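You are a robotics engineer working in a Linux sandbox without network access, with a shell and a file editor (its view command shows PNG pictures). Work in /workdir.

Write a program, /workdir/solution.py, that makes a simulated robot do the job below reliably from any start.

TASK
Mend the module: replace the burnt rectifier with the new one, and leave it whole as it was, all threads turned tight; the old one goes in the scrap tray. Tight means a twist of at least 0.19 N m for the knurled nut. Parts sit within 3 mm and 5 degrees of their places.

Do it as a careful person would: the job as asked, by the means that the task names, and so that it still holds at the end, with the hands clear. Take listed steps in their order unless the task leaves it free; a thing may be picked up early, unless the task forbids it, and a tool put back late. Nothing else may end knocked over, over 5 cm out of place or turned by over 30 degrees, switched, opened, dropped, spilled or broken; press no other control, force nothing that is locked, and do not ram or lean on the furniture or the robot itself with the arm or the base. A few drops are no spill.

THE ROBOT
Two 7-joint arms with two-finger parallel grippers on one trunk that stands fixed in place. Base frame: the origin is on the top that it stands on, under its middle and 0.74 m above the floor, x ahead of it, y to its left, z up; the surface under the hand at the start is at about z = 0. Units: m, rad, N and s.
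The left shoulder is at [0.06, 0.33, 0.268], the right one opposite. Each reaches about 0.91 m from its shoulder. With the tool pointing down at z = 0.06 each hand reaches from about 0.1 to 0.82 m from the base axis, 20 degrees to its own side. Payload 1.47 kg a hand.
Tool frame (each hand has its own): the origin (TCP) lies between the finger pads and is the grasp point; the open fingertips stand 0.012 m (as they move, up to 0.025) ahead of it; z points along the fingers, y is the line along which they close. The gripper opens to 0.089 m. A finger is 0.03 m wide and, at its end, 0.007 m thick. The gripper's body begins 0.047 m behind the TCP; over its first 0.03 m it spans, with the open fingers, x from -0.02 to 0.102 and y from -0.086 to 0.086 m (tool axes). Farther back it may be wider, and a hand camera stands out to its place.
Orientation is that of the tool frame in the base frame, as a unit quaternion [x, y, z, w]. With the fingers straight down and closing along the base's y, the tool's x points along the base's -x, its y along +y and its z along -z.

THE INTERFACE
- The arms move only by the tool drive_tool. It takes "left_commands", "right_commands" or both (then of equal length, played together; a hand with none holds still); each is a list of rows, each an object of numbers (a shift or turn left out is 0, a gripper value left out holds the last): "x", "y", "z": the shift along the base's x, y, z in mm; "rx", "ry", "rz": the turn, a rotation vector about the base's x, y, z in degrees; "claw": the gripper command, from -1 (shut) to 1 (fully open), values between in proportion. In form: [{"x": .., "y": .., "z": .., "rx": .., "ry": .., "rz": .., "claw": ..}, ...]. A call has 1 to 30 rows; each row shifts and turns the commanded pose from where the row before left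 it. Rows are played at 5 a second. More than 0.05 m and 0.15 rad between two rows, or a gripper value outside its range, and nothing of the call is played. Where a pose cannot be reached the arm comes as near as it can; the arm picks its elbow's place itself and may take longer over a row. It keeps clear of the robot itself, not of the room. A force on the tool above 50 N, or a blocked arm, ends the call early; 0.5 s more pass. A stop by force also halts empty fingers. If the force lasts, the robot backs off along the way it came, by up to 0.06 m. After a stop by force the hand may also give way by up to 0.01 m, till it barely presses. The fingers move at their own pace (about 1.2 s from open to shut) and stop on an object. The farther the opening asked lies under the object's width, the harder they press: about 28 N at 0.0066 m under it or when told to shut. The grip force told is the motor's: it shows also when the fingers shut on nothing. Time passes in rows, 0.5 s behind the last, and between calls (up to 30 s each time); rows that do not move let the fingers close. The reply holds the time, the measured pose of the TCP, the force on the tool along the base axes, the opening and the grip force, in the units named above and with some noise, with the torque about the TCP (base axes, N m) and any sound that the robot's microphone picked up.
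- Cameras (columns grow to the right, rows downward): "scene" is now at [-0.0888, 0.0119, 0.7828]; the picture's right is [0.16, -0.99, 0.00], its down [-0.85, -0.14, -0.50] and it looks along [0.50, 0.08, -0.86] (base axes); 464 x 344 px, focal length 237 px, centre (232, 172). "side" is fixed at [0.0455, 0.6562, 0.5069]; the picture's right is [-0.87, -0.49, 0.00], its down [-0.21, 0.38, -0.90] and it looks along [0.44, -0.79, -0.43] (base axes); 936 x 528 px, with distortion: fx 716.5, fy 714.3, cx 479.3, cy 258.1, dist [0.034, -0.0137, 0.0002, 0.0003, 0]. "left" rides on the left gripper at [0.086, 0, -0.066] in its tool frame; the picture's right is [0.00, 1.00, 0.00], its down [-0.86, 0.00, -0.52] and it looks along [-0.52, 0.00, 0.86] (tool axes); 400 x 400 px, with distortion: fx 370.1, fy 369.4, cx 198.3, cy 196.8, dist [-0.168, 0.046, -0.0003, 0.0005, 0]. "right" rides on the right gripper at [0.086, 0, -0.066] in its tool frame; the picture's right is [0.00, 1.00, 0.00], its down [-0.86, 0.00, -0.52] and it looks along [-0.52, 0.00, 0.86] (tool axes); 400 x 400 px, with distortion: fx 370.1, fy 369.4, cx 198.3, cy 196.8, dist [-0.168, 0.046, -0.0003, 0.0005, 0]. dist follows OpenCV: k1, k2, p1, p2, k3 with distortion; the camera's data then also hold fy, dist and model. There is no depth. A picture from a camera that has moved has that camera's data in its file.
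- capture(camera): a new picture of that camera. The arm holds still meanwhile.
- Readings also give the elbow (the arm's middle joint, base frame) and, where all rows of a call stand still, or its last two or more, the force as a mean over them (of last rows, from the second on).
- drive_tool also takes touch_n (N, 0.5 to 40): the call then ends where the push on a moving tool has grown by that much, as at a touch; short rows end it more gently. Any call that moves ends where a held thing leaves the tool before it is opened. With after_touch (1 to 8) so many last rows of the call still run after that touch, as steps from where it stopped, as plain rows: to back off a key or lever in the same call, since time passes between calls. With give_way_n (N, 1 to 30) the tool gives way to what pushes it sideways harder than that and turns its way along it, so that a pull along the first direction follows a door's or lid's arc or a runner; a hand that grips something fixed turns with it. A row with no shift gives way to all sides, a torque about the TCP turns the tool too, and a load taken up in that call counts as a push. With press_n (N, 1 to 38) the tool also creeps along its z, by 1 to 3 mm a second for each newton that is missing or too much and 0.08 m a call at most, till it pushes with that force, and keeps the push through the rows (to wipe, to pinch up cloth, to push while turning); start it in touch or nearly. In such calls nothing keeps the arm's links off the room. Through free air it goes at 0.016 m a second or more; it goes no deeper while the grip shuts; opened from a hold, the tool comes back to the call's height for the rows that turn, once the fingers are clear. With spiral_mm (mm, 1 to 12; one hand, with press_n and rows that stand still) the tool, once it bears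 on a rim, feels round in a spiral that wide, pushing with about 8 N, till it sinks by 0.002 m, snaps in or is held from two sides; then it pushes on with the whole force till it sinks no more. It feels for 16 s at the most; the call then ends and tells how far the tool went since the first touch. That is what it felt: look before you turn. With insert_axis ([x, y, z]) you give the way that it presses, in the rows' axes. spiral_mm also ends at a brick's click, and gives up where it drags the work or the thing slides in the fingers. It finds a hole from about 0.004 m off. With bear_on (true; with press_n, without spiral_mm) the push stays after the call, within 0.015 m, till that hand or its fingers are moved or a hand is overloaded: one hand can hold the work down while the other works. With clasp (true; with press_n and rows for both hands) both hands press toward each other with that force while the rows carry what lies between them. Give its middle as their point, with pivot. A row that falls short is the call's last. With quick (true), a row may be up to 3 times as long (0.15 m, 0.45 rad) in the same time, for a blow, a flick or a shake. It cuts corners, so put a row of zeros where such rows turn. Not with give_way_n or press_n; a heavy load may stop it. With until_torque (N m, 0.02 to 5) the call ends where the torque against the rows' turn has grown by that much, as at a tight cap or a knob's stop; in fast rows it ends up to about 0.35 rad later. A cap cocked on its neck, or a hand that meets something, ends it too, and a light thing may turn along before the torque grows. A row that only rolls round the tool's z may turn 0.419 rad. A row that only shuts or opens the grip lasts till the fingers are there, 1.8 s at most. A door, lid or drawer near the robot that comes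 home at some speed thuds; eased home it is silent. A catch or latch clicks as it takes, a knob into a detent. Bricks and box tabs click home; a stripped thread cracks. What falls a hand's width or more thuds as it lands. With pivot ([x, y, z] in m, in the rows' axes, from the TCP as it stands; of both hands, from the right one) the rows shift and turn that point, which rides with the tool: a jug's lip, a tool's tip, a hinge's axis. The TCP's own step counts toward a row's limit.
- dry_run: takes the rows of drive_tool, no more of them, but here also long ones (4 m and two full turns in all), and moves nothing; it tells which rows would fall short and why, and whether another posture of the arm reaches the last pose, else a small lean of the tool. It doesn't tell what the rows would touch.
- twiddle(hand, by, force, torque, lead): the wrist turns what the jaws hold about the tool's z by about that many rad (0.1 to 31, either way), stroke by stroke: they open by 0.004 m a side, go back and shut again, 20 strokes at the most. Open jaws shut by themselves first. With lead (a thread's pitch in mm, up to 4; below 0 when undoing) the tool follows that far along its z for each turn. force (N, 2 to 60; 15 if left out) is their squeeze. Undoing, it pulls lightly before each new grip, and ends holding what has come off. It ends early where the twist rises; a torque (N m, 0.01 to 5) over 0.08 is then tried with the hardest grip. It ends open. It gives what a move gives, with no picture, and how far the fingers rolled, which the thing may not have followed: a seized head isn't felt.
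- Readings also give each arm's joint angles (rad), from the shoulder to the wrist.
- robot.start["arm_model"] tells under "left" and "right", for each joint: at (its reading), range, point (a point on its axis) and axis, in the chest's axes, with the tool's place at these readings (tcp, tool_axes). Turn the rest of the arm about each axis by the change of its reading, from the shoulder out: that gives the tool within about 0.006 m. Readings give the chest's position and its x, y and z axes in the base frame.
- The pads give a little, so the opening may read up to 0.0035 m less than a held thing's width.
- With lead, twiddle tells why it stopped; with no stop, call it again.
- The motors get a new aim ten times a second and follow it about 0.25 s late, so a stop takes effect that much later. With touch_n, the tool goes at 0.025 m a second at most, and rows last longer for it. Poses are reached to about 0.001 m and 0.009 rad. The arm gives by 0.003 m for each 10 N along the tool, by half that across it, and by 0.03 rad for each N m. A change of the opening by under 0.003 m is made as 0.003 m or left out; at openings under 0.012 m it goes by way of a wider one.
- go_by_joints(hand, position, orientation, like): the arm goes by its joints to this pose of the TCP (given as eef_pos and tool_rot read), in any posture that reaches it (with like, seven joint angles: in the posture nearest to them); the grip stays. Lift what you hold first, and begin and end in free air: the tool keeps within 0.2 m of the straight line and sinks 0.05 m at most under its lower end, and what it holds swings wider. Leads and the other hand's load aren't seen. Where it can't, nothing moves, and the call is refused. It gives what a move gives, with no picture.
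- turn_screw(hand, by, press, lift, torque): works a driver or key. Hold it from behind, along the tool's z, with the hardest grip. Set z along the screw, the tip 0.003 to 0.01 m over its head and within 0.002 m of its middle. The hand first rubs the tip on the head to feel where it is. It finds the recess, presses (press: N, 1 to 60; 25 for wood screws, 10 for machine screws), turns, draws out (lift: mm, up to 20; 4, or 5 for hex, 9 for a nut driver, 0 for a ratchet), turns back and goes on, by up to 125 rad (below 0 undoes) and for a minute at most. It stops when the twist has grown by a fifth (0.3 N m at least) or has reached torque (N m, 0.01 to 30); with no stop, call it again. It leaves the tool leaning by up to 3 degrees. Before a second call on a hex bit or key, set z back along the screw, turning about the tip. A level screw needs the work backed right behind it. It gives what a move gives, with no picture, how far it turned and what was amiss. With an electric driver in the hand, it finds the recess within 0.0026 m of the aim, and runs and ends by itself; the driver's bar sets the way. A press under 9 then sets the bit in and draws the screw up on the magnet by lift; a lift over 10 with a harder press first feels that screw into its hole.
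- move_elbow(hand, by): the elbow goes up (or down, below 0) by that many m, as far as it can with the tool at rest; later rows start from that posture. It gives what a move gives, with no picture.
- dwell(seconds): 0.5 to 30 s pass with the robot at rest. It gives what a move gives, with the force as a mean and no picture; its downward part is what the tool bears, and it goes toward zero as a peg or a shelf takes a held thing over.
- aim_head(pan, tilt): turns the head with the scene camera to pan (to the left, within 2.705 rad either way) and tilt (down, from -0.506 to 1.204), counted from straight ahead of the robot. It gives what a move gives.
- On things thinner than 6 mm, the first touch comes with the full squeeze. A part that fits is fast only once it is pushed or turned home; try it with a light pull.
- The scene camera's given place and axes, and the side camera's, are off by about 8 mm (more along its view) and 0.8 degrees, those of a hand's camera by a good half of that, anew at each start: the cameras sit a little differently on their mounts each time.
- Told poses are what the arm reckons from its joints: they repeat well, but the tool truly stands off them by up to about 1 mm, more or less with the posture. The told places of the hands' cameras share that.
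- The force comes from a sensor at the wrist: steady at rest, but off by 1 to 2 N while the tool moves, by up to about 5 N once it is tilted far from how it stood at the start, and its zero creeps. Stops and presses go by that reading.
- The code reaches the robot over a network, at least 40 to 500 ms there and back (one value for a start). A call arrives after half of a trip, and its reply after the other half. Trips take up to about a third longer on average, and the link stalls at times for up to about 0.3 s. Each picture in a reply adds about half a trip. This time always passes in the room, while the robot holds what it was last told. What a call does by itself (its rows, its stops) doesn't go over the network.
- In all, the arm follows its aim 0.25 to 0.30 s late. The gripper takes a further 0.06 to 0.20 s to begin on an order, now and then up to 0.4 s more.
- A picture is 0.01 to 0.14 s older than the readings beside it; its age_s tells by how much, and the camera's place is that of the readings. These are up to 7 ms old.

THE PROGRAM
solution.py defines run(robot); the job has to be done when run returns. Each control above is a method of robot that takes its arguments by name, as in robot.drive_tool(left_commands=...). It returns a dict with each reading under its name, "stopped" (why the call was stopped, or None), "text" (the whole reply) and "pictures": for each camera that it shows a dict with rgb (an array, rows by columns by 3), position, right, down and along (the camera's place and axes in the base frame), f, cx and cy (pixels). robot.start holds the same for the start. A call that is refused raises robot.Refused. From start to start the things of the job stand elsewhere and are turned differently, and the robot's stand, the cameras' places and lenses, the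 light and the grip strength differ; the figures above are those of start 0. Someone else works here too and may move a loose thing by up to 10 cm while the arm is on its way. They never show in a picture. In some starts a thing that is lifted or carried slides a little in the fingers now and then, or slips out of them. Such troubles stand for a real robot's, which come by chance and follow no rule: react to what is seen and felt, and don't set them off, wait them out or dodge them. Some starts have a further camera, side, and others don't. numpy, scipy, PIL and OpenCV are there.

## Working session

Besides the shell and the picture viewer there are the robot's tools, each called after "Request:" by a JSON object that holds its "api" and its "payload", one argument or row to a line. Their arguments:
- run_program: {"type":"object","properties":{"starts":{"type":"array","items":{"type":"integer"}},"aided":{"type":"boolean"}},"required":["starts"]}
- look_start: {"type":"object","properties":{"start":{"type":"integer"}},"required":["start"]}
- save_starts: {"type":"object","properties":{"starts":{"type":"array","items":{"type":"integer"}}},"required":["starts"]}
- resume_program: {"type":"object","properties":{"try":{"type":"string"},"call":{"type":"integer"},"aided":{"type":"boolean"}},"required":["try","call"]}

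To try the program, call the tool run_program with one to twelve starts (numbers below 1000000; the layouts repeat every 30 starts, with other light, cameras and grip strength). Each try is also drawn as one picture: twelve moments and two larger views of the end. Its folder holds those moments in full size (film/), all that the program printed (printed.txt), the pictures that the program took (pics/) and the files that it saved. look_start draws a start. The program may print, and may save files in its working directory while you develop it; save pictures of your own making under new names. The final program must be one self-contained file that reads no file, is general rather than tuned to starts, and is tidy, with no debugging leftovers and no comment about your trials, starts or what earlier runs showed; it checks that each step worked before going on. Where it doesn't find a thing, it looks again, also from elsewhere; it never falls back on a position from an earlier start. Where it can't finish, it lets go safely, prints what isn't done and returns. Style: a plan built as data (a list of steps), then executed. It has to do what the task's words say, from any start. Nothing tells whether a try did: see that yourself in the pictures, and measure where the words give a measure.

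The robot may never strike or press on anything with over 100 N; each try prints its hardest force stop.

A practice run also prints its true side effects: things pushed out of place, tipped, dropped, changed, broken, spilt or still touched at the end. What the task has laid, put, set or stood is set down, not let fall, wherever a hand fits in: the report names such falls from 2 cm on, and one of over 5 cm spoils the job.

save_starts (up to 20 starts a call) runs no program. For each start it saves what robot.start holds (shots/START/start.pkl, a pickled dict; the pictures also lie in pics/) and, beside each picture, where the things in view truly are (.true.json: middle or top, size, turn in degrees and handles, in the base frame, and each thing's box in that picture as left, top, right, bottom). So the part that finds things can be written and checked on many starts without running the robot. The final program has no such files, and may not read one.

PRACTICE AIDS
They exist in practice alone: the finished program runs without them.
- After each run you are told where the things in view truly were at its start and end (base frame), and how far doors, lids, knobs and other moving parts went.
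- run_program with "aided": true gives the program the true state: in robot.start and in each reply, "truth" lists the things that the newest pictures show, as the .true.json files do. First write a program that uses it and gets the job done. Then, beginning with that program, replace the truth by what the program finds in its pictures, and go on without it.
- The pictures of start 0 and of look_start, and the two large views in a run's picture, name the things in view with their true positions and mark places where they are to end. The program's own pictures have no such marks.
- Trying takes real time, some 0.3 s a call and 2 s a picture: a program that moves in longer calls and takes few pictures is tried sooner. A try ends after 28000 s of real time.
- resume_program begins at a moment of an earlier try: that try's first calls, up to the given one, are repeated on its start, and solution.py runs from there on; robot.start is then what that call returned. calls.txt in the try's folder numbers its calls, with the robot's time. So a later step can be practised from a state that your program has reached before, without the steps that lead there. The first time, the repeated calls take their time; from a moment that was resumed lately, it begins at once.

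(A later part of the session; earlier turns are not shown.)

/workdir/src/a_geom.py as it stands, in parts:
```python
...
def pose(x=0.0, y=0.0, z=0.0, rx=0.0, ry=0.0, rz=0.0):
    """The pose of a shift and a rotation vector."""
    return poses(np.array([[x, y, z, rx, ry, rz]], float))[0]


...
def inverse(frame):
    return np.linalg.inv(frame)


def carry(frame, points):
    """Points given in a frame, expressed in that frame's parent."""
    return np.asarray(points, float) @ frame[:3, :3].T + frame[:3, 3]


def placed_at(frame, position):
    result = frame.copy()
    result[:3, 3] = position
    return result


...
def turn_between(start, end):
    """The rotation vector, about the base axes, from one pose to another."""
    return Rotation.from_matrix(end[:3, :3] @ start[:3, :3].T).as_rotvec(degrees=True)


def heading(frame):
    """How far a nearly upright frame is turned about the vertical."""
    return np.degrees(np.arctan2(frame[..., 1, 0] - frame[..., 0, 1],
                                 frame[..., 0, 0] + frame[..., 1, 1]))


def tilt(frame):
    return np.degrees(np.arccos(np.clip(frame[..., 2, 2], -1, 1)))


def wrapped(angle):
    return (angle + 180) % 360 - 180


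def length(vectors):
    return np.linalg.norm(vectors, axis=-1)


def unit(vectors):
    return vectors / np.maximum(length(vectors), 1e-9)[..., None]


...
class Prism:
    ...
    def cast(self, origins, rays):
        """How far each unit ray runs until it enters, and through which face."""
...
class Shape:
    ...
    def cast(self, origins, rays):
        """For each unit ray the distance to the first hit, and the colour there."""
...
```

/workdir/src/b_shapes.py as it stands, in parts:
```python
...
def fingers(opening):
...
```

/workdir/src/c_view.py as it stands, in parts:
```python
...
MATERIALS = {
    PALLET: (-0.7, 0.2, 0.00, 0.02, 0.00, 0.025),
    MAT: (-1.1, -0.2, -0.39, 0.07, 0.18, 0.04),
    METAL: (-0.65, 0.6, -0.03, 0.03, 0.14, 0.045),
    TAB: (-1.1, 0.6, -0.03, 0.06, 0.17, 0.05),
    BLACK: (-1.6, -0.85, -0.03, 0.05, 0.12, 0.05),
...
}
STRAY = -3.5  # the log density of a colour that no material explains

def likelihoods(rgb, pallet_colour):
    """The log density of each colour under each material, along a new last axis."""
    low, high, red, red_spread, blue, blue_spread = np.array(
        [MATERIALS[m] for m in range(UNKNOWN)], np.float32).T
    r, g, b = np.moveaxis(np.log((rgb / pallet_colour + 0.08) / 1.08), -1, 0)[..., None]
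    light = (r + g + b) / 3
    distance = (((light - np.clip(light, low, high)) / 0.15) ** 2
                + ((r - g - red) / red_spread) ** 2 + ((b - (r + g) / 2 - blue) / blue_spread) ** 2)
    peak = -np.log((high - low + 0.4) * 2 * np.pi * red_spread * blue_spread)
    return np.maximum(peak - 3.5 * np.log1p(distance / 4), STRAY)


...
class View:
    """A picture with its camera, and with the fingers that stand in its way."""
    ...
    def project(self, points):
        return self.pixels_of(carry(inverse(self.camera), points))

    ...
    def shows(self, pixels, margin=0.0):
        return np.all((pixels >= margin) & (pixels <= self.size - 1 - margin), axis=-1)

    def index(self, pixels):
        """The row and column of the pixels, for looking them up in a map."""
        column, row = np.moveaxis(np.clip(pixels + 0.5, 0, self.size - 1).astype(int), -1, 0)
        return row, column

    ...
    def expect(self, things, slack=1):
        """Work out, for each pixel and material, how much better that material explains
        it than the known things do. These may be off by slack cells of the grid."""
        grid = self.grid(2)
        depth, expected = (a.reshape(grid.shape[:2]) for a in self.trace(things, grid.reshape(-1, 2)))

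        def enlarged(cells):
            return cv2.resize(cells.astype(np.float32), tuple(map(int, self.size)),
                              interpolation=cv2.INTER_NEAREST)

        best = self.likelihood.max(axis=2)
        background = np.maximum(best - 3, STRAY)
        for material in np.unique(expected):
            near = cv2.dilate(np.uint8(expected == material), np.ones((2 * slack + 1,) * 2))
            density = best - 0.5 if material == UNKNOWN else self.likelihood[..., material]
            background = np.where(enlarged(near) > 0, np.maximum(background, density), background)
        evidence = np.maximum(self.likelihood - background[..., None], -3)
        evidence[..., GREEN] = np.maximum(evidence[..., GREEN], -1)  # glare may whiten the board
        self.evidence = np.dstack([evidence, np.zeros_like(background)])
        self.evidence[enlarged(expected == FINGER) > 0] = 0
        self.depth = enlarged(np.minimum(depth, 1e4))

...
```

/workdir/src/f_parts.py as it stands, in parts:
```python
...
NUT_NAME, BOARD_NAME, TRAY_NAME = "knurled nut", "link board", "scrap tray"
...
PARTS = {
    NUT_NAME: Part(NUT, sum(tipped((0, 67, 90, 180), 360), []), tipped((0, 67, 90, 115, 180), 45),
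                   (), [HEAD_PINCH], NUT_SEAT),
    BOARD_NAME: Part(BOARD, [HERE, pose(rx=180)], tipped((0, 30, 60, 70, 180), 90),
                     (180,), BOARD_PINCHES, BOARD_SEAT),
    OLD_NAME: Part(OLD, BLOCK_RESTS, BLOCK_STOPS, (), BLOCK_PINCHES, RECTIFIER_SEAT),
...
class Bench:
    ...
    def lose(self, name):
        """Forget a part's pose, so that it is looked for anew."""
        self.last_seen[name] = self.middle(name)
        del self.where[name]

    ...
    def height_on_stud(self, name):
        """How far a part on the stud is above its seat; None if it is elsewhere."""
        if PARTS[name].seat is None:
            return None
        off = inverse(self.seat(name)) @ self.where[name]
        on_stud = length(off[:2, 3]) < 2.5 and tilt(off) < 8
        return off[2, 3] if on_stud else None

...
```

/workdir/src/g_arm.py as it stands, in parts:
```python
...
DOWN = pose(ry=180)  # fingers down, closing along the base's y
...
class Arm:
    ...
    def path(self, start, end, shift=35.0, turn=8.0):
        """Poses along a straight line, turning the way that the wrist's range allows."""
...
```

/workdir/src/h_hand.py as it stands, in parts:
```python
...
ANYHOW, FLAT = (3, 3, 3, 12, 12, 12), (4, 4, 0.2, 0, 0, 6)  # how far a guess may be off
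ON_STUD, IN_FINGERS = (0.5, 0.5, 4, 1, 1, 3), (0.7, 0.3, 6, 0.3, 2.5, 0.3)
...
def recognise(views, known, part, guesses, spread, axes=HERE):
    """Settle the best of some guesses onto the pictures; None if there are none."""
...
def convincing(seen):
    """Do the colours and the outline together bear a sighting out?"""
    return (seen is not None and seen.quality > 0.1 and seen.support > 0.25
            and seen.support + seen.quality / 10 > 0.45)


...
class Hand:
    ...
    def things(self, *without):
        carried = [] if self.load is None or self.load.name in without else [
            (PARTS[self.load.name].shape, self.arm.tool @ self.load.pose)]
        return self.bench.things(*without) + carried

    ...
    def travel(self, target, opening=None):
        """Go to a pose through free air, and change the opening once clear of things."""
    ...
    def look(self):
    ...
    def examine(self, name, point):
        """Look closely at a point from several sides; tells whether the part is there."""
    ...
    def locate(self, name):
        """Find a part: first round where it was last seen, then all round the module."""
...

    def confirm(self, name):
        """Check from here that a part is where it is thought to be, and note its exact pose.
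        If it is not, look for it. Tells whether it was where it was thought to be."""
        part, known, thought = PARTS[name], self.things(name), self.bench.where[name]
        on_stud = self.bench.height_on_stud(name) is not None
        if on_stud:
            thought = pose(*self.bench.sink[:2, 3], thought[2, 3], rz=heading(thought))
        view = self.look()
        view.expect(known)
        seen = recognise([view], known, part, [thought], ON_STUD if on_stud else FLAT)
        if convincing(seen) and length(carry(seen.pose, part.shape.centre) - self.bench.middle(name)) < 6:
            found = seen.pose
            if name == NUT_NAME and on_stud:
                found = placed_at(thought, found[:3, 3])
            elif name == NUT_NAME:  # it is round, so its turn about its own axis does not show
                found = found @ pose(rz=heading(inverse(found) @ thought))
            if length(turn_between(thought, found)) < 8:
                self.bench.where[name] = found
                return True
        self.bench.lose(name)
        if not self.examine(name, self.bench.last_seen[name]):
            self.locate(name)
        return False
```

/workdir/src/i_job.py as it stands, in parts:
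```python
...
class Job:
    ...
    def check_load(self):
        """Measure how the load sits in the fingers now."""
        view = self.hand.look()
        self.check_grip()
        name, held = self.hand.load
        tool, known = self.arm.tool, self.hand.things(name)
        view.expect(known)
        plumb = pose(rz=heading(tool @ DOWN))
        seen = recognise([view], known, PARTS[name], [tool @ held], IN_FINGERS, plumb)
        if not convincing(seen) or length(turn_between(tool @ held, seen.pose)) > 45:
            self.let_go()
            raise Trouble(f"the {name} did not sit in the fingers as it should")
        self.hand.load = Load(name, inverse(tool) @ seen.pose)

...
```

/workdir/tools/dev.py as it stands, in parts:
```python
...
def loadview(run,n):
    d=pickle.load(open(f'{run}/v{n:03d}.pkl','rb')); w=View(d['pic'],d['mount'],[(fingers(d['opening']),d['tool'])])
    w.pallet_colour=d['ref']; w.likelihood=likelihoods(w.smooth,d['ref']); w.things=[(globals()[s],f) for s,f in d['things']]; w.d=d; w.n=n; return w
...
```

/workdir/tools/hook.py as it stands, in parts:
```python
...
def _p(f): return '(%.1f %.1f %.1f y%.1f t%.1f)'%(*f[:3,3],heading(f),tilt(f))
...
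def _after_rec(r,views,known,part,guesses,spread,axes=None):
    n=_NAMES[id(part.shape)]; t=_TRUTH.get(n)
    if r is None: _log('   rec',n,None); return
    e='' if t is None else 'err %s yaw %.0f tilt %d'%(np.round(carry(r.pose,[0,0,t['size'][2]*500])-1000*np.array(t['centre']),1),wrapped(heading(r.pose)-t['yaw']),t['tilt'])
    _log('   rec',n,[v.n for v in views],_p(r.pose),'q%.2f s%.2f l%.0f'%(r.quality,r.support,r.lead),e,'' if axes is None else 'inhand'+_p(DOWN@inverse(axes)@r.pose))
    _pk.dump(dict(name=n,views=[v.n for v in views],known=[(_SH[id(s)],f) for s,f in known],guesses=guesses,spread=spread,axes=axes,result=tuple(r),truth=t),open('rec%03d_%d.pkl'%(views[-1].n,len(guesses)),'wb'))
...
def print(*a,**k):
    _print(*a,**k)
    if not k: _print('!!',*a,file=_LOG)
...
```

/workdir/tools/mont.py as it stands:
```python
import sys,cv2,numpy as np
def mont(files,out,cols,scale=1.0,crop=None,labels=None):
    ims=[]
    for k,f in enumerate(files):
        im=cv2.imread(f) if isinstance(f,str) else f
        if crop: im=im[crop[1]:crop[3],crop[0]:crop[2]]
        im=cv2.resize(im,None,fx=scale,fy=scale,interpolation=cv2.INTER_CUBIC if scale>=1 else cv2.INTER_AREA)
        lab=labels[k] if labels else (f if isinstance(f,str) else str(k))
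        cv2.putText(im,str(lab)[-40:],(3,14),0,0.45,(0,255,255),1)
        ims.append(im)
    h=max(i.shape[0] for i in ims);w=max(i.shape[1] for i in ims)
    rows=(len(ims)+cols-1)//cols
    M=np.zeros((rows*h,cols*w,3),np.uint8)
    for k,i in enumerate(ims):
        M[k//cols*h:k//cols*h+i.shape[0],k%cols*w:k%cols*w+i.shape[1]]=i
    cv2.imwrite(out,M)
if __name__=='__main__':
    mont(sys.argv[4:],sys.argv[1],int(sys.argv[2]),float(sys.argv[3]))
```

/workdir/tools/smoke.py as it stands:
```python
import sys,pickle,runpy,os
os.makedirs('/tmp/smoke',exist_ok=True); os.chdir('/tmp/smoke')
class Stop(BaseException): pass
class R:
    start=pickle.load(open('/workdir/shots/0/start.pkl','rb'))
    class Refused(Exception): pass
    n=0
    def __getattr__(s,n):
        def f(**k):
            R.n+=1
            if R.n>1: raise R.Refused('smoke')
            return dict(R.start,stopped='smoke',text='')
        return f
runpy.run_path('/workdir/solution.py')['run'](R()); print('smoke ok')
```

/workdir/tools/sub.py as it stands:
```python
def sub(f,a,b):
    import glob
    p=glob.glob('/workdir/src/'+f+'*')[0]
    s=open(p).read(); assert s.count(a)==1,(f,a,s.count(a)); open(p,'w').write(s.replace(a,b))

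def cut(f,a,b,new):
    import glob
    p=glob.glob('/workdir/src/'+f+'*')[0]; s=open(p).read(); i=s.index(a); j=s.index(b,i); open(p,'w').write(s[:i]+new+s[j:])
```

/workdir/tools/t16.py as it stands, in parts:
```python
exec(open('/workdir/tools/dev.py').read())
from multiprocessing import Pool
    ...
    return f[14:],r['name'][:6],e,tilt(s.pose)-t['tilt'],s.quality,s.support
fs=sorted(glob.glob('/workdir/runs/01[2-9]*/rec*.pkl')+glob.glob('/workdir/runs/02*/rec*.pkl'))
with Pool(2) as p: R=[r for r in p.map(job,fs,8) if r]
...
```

View /workdir/view/a.png

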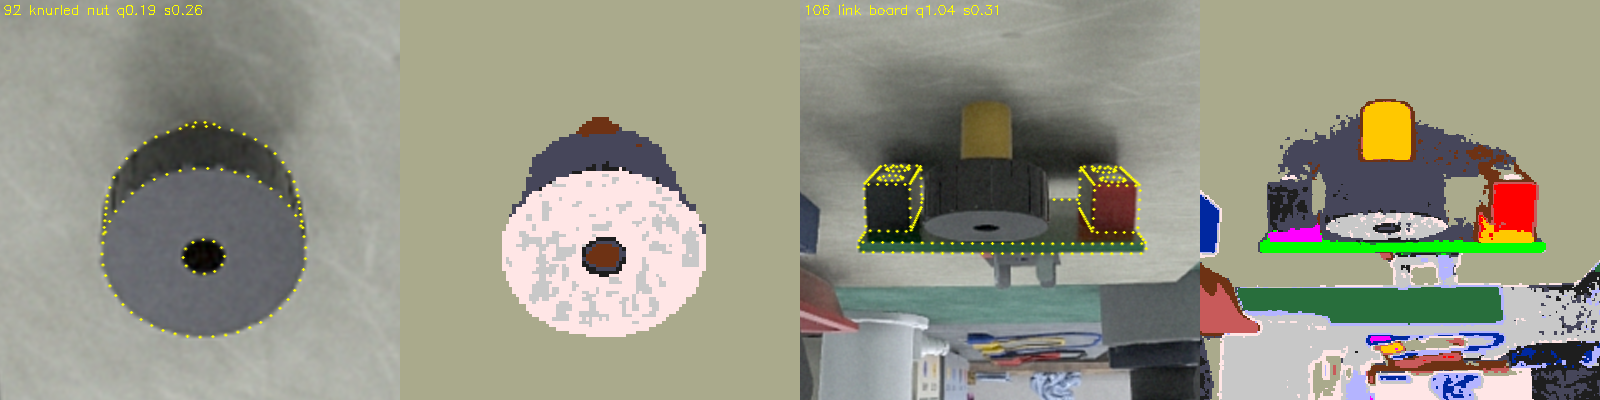

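```bash
cd /workdir; cat > tools/t17.py <<'EOF'
exec(open('/workdir/tools/dev.py').read())
out={}
for f in sorted(glob.glob('/workdir/runs/01[2-9]*/rec*.pkl')+glob.glob('/workdir/runs/02*/rec*.pkl')):
    r=pickle.load(open(f,'rb')); t=r['truth']; run=os.path.dirname(f)
    if t is None or r['name']==TRAY_NAME: continue
    P=r['result'][0]; sh=PARTS[r['name']].shape
    if length(carry(P,[0,0,t['size'][2]*500])-1000*np.array(t['centre']))>2.2 or abs(tilt(P)-t['tilt'])>4: continue
    d=pickle.load(open(f'{run}/v{r["views"][-1]:03d}.pkl','rb')); w=View(d['pic'],d['mount'],[(fingers(d['opening']),d['tool'])])
    known=[(globals()[s],fr) for s,fr in r['known']]
    sk=sh.skin; pts=carry(P,sk.points[:500]); px=w.project(pts); o=w.camera[:3,3]
    dep,_=cast(known+w.hand+[(sh,P)],o,unit(pts-o)); vis=(dep>length(pts-o)-0.3)&w.shows(px)
    c=np.log((w.smooth[w.index(px)]/d['ref']+0.08)/1.08); F=np.column_stack([c.mean(1),c[:,0]-c[:,1],c[:,2]-(c[:,0]+c[:,1])/2])
    for m in np.unique(sk.colours):
        k=vis&(sk.colours[:500]==m)&(sk.normals[:500,2]>0.9)
        if k.sum()>15: out.setdefault((r['name'],m),[]).append(np.median(F[k],0))
for k,v in out.items():
    v=np.array(v); print(k,len(v)); 
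    for i,n in enumerate(('light','red','blue')): print('   ',n,np.round(np.percentile(v[:,i],[0,2,10,50,90,98,100]),2))
    if k[1] in (BLACK,BURNT,GREEN): print('    brightest',np.round(v[np.argsort(-v[:,0])[:12:2]],2).tolist())
EOF
python3 tools/t17.py
```

```text
('new rectifier', np.int64(4)) 401
    light [-1.62 -1.52 -1.47 -1.25 -0.88 -0.67 -0.57]
    red [-0.08 -0.04 -0.04 -0.03 -0.01  0.01  0.01]
    blue [0.02 0.03 0.04 0.12 0.15 0.16 0.17]
    brightest [[-0.5699999928474426, -0.03999999910593033, 0.14000000059604645], [-0.6399999856948853, 0.009999999776482582, 0.10000000149011612], [-0.6399999856948853, 0.009999999776482582, 0.10000000149011612], [-0.6499999761581421, 0.009999999776482582, 0.10000000149011612], [-0.6700000166893005, -0.019999999552965164, 0.12999999523162842], [-0.699999988079071, -0.009999999776482582, 0.15000000596046448]]
('knurled nut', np.int64(4)) 345
    light [-1.78 -1.45 -1.29 -1.12 -0.81 -0.57 -0.41]
    red [-0.04 -0.04 -0.03 -0.02 -0.    0.01  0.02]
    blue [-0.02  0.    0.07  0.12  0.14  0.16  0.18]
    brightest [[-0.4099999964237213, -0.029999999329447746, 0.1599999964237213], [-0.5299999713897705, 0.0, 0.019999999552965164], [-0.5400000214576721, -0.009999999776482582, 0.12999999523162842], [-0.5699999928474426, 0.009999999776482582, 0.09000000357627869], [-0.5799999833106995, -0.0, 0.029999999329447746], [-0.6299999952316284, 0.009999999776482582, -0.019999999552965164]]
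('link board', np.int64(7)) 292
    light [-1.19 -0.94 -0.73 -0.63 -0.28 -0.06  0.13]
    red [-1.11 -1.05 -0.97 -0.77 -0.4  -0.28 -0.08]
    blue [-0.07  0.05  0.07  0.1   0.13  0.16  0.17]
    brightest [[0.12999999523162842, -0.23000000417232513, 0.10000000149011612], [0.05999999865889549, -0.17000000178813934, 0.11999999731779099], [-0.05999999865889549, -0.2800000011920929, 0.11999999731779099], [-0.05999999865889549, -0.30000001192092896, 0.10999999940395355], [-0.09000000357627869, -0.3700000047683716, 0.09000000357627869], [-0.09000000357627869, -0.33000001311302185, 0.10999999940395355]]
('burnt rectifier', np.int64(5)) 214
    light [-1.47 -1.3  -1.14 -0.94 -0.84 -0.76 -0.68]
    red [0.12 0.14 0.15 0.19 0.2  0.21 0.21]
    blue [-0.15 -0.13 -0.12 -0.11 -0.07 -0.05 -0.04]
    brightest [[-0.6800000071525574, 0.20999999344348907, -0.15000000596046448], [-0.7400000095367432, 0.1899999976158142, -0.10000000149011612], [-0.7599999904632568, 0.1899999976158142, -0.10999999940395355], [-0.7599999904632568, 0.20000000298023224, -0.12999999523162842], [-0.7900000214576721, 0.20999999344348907, -0.10999999940395355], [-0.800000011920929, 0.20999999344348907, -0.12999999523162842]]
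```

```bash
cd /workdir; cat > /tmp/e3.py <<'EOF'
exec(open('/workdir/tools/sub.py').read())
sub('c_',"STRAY = -3.5","""# The same for the glossy ones where the light glares on them.
GLARE = {BLACK: (-0.85, -0.35, -0.02, 0.04, 0.11, 0.05), GREEN: (-0.3, 0.3, -0.22, 0.10, 0.11, 0.04)}
STRAY = -3.5""")
sub('c_',"[MATERIALS[m] for m in range(UNKNOWN)], np.float32).T","[MATERIALS[m] for m in range(UNKNOWN)] + list(GLARE.values()), np.float32).T")
sub('c_',"""    return np.maximum(peak - 3.5 * np.log1p(distance / 4), STRAY)
""","""    density = np.maximum(peak - 3.5 * np.log1p(distance / 4), STRAY)
    glossy = list(GLARE)
    density[..., glossy] = np.maximum(density[..., glossy], density[..., UNKNOWN:] - 1)
    return density[..., :UNKNOWN]
""")
sub('c_',"""        evidence[..., GREEN] = np.maximum(evidence[..., GREEN], -1)  # glare may whiten the board
""","")
s=open('/workdir/src/h_hand.py').read(); i=s.index("    def confirm(self, name):")
s=s[:i]+'''    def confirm(self, name):
        """Check that a part is where it is thought to be, and note its exact pose. If the view
        from here leaves a doubt, look from elsewhere. Tells whether it was there; if so, the
        hand is back where it stood."""
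        bench, part, known = self.bench, PARTS[name], self.things(name)
        thought, on_stud = bench.where[name], bench.height_on_stud(name) is not None
        if on_stud:
            thought = pose(*bench.sink[:2, 3], thought[2, 3], rz=heading(thought))

        def agrees(found):
            shift = carry(found, part.shape.centre) - carry(thought, part.shape.centre)
            if name == NUT_NAME:  # it is round, so its turn about its own axis does not show
                found = found @ pose(rz=heading(inverse(found) @ thought))
            if length(shift) > 6 or length(turn_between(thought, found)) > 8:
                return False
            upright = name == NUT_NAME and on_stud
            bench.where[name] = placed_at(thought, found[:3, 3]) if upright else found
            return True

        view = self.look()
        view.expect(known)
        seen = recognise([view], known, part, [thought], ON_STUD if on_stud else FLAT)
        if convincing(seen) and agrees(seen.pose):
            return True
        stand, opening = self.arm.aim, None if self.load else self.arm.opening
        bench.lose(name)
        if not self.examine(name, bench.last_seen[name]):
            self.locate(name)
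        if not agrees(bench.where[name]):
            return False
        self.travel(stand, opening)
        return True


'''
open('/workdir/src/h_hand.py','w').write(s)
sub('i_',"""        seen = recognise([view], known, PARTS[name], [tool @ held], IN_FINGERS, plumb)
        if not convincing(seen) or length(turn_between(tool @ held, seen.pose)) > 45:""","""        part = PARTS[name]._replace(twins=())
        seen = recognise([view], known, part, [tool @ held], IN_FINGERS, plumb)
        if not convincing(seen):""")
h=open('/workdir/tools/hook.py').read().replace("'inhand'+_p(DOWN@inverse(axes)@r.pose)","'inhand d%.1f'%(r.pose[2,3]-guesses[0][2,3])"); open('/workdir/tools/hook.py','w').write(h)
EOF
python3 /tmp/e3.py
cat > tools/t18.py <<'EOF'
# replay single-view recognitions and a share of the others with the current source
exec(open('/workdir/tools/dev.py').read())
from multiprocessing import Pool
cv2.setNumThreads(1)
def err(P,t): return length(carry(P,[0,0,t['size'][2]*500])-1000*np.array(t['centre'])),abs(tilt(P)-t['tilt'])
def job(f):
    r=pickle.load(open(f,'rb')); run=os.path.dirname(f); t=r['truth']
    if t is None or r['name']==TRAY_NAME or len(r['views'])>1: return None
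    part=PARTS[r['name']]; known=[(globals()[s],fr) for s,fr in r['known']]
    views=[loadview(run,n) for n in r['views']]
    for v in views: v.expect(known)
    if r['axes'] is None: s=recognise(views,known,part,r['guesses'],r['spread'])
    else: s=recognise(views,known,part._replace(twins=()),r['guesses'],IN_FINGERS,pose(rz=heading(views[0].d['tool']@DOWN)))
    twin=abs(wrapped(heading(s.pose@inverse(r['guesses'][0]))))>45 and r['name']!=NUT_NAME
    return f[14:],r['name'][:6],r['axes'] is not None,(*r['result'][1:3],*err(r['result'][0],t)),(s.quality,s.support,*err(s.pose,t)),convincing(s),twin,err(r['guesses'][0],t)
fs=sorted(sum([glob.glob('/workdir/runs/%s*/rec*_1.pkl'%a) for a in sys.argv[1:]],[]))
with Pool(2) as p: R=[r for r in p.map(job,fs,8) if r]
for f,n,h,o,w,c,tw,g in R:
    wrong=w[2]>3.3 or w[3]>7
    if wrong==c or tw or (c and w[1]+w[0]/10<0.52): print(f,n,'hand' if h else '','old q%.2f s%.2f e%.1f t%.0f'%o,'new q%.2f s%.2f e%.1f t%.0f'%w,'guess e%.1f t%.0f'%g,'WRONG' if wrong else '','accepted' if c else 'REFUSED','TWIN' if tw else '')
print(len(R),'mean err old/new',np.mean([[r[3][2],r[4][2]] for r in R if r[3][2]<5 and r[4][2]<5],0))
EOF
(OMP_NUM_THREADS=1 OPENBLAS_NUM_THREADS=1 timeout 575 python3 tools/t18.py 020 019 013 015)
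```

```text
013_start4/rec019_1.pkl burnt  hand old q2.48 s0.56 e2.5 t3 new q2.57 s0.35 e3.5 t4 guess e1.5 t0 WRONG accepted 
015_start4/rec020_1.pkl burnt  hand old q2.43 s0.49 e3.6 t3 new q2.52 s0.34 e3.4 t4 guess e0.8 t0 WRONG accepted 
019_start18/rec064_1.pkl knurle  old q1.27 s0.30 e6.0 t25 new q1.31 s0.33 e5.9 t25 guess e10.4 t25 WRONG accepted 
019_start2/rec058_1.pkl knurle hand old q2.31 s0.34 e9.9 t1 new q2.10 s0.41 e5.0 t0 guess e0.8 t1 WRONG accepted 
019_start2/rec091_1.pkl burnt  hand old q2.08 s0.35 e10.0 t10 new q2.39 s0.39 e3.2 t8 guess e0.7 t0 WRONG accepted 
019_start2/rec097_1.pkl burnt  hand old q2.15 s0.34 e8.3 t8 new q2.38 s0.43 e2.5 t7 guess e0.6 t0 WRONG accepted 
019_start5/rec074_1.pkl link b hand old q2.85 s0.56 e1.2 t0 new q2.82 s0.75 e3.8 t1 guess e1.5 t0 WRONG accepted 
019_start5/rec106_1.pkl link b hand old q2.67 s0.63 e8.7 t2 new q2.79 s0.73 e3.4 t1 guess e1.2 t0 WRONG accepted 
019_start5/rec120_1.pkl link b hand old q2.64 s0.58 e9.5 t3 new q2.83 s0.81 e3.4 t1 guess e1.5 t0 WRONG accepted 
019_start5/rec134_1.pkl link b hand old q2.86 s0.87 e1.5 t0 new q2.83 s0.85 e3.4 t1 guess e1.4 t1 WRONG accepted 
019_start5/rec193_1.pkl link b  old q2.75 s0.68 e1.2 t0 new q2.75 s0.67 e1.2 t0 guess e1.2 t0  accepted TWIN
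019_start5/rec214_1.pkl link b  old q2.86 s0.80 e1.6 t0 new q2.86 s0.79 e1.5 t0 guess e1.3 t0  accepted TWIN
019_start5/rec226_1.pkl link b  old q2.82 s0.73 e1.0 t0 new q2.83 s0.73 e1.0 t0 guess e1.3 t0  accepted TWIN
019_start5/rec241_1.pkl link b  old q2.86 s0.77 e1.5 t0 new q2.86 s0.77 e1.4 t0 guess e1.1 t0  accepted TWIN
019_start5/rec289_1.pkl link b  old q2.84 s0.73 e0.7 t0 new q2.85 s0.73 e0.7 t0 guess e0.8 t0  accepted TWIN
019_start5/rec305_1.pkl knurle hand old q1.66 s0.40 e2.1 t0 new q1.62 s0.32 e2.6 t1 guess e1.2 t0  accepted 
019_start9/rec059_1.pkl burnt  hand old q2.56 s0.47 e2.6 t0 new q2.41 s0.18 e3.2 t4 guess e2.6 t5  REFUSED 
020_start12/rec051_1.pkl knurle hand old q1.47 s0.35 e1.5 t1 new q1.47 s0.36 e1.5 t1 guess e1.3 t1  accepted 
020_start12/rec054_1.pkl knurle hand old q2.46 s0.43 e9.0 t4 new q2.45 s0.39 e8.1 t2 guess e2.1 t3 WRONG accepted 
020_start12/rec111_1.pkl knurle hand old q2.34 s0.37 e5.1 t2 new q2.43 s0.41 e5.4 t1 guess e1.0 t2 WRONG accepted 
020_start12/rec210_1.pkl knurle  old q1.25 s0.62 e3.0 t1 new q1.29 s0.61 e3.4 t0 guess e1.7 t0 WRONG accepted 
020_start18/rec128_1.pkl burnt  hand old q2.43 s0.47 e4.2 t7 new q2.47 s0.47 e4.0 t6 guess e2.0 t0 WRONG accepted 
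020_start28/rec024_1.pkl new re  old q-2.79 s0.00 e87.5 t0 new q-2.77 s0.00 e86.5 t0 guess e77.2 t0 WRONG REFUSED TWIN
020_start28/rec042_1.pkl knurle hand old q2.57 s0.54 e7.9 t3 new q2.56 s0.55 e8.0 t1 guess e0.7 t1 WRONG accepted 
020_start28/rec106_1.pkl link b  old q1.04 s0.31 e1.1 t0 new q0.91 s0.27 e1.2 t0 guess e1.3 t0  REFUSED 
020_start28/rec116_1.pkl link b  old q-0.50 s0.00 e33.1 t70 new q-0.76 s0.07 e33.3 t70 guess e41.5 t70 WRONG REFUSED TWIN
020_start28/rec179_1.pkl burnt  hand old q1.55 s0.40 e1.7 t6 new q1.56 s0.34 e1.7 t6 guess e1.2 t1  accepted 
020_start5/rec025_1.pkl new re  old q-2.96 s0.00 e88.4 t0 new q-2.96 s0.00 e88.4 t0 guess e97.8 t0 WRONG REFUSED TWIN
994 mean err old/new [1.18269065 1.20923309]
```

```bash
cd /workdir && cat build.sh && wc -l src/*.py && ls runs | tail -20
```

```text
#!/bin/sh
cd /workdir; cat src/[a-z]_*.py > solution.py
for h in "$@"; do cat tools/$h.py >> solution.py; done
python3 tools/smoke.py 2>&1 | tail -2
python3 -m pyflakes solution.py 2>/dev/null | grep -v redefinition | head
  270 src/a_geom.py
  100 src/b_shapes.py
  140 src/c_view.py
  121 src/d_search.py
  113 src/e_edges.py
  143 src/f_parts.py
  128 src/g_arm.py
  224 src/h_hand.py
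  499 src/i_job.py
 1738 total
015_start8
016_start17
016_start18
016_start2
016_start9
017_start18
017_start2
017_start9
018_start18
018_start2
018_start5
018_start9
019_start18
019_start2
019_start5
019_start9
020_start12
020_start18
020_start28
020_start5
```

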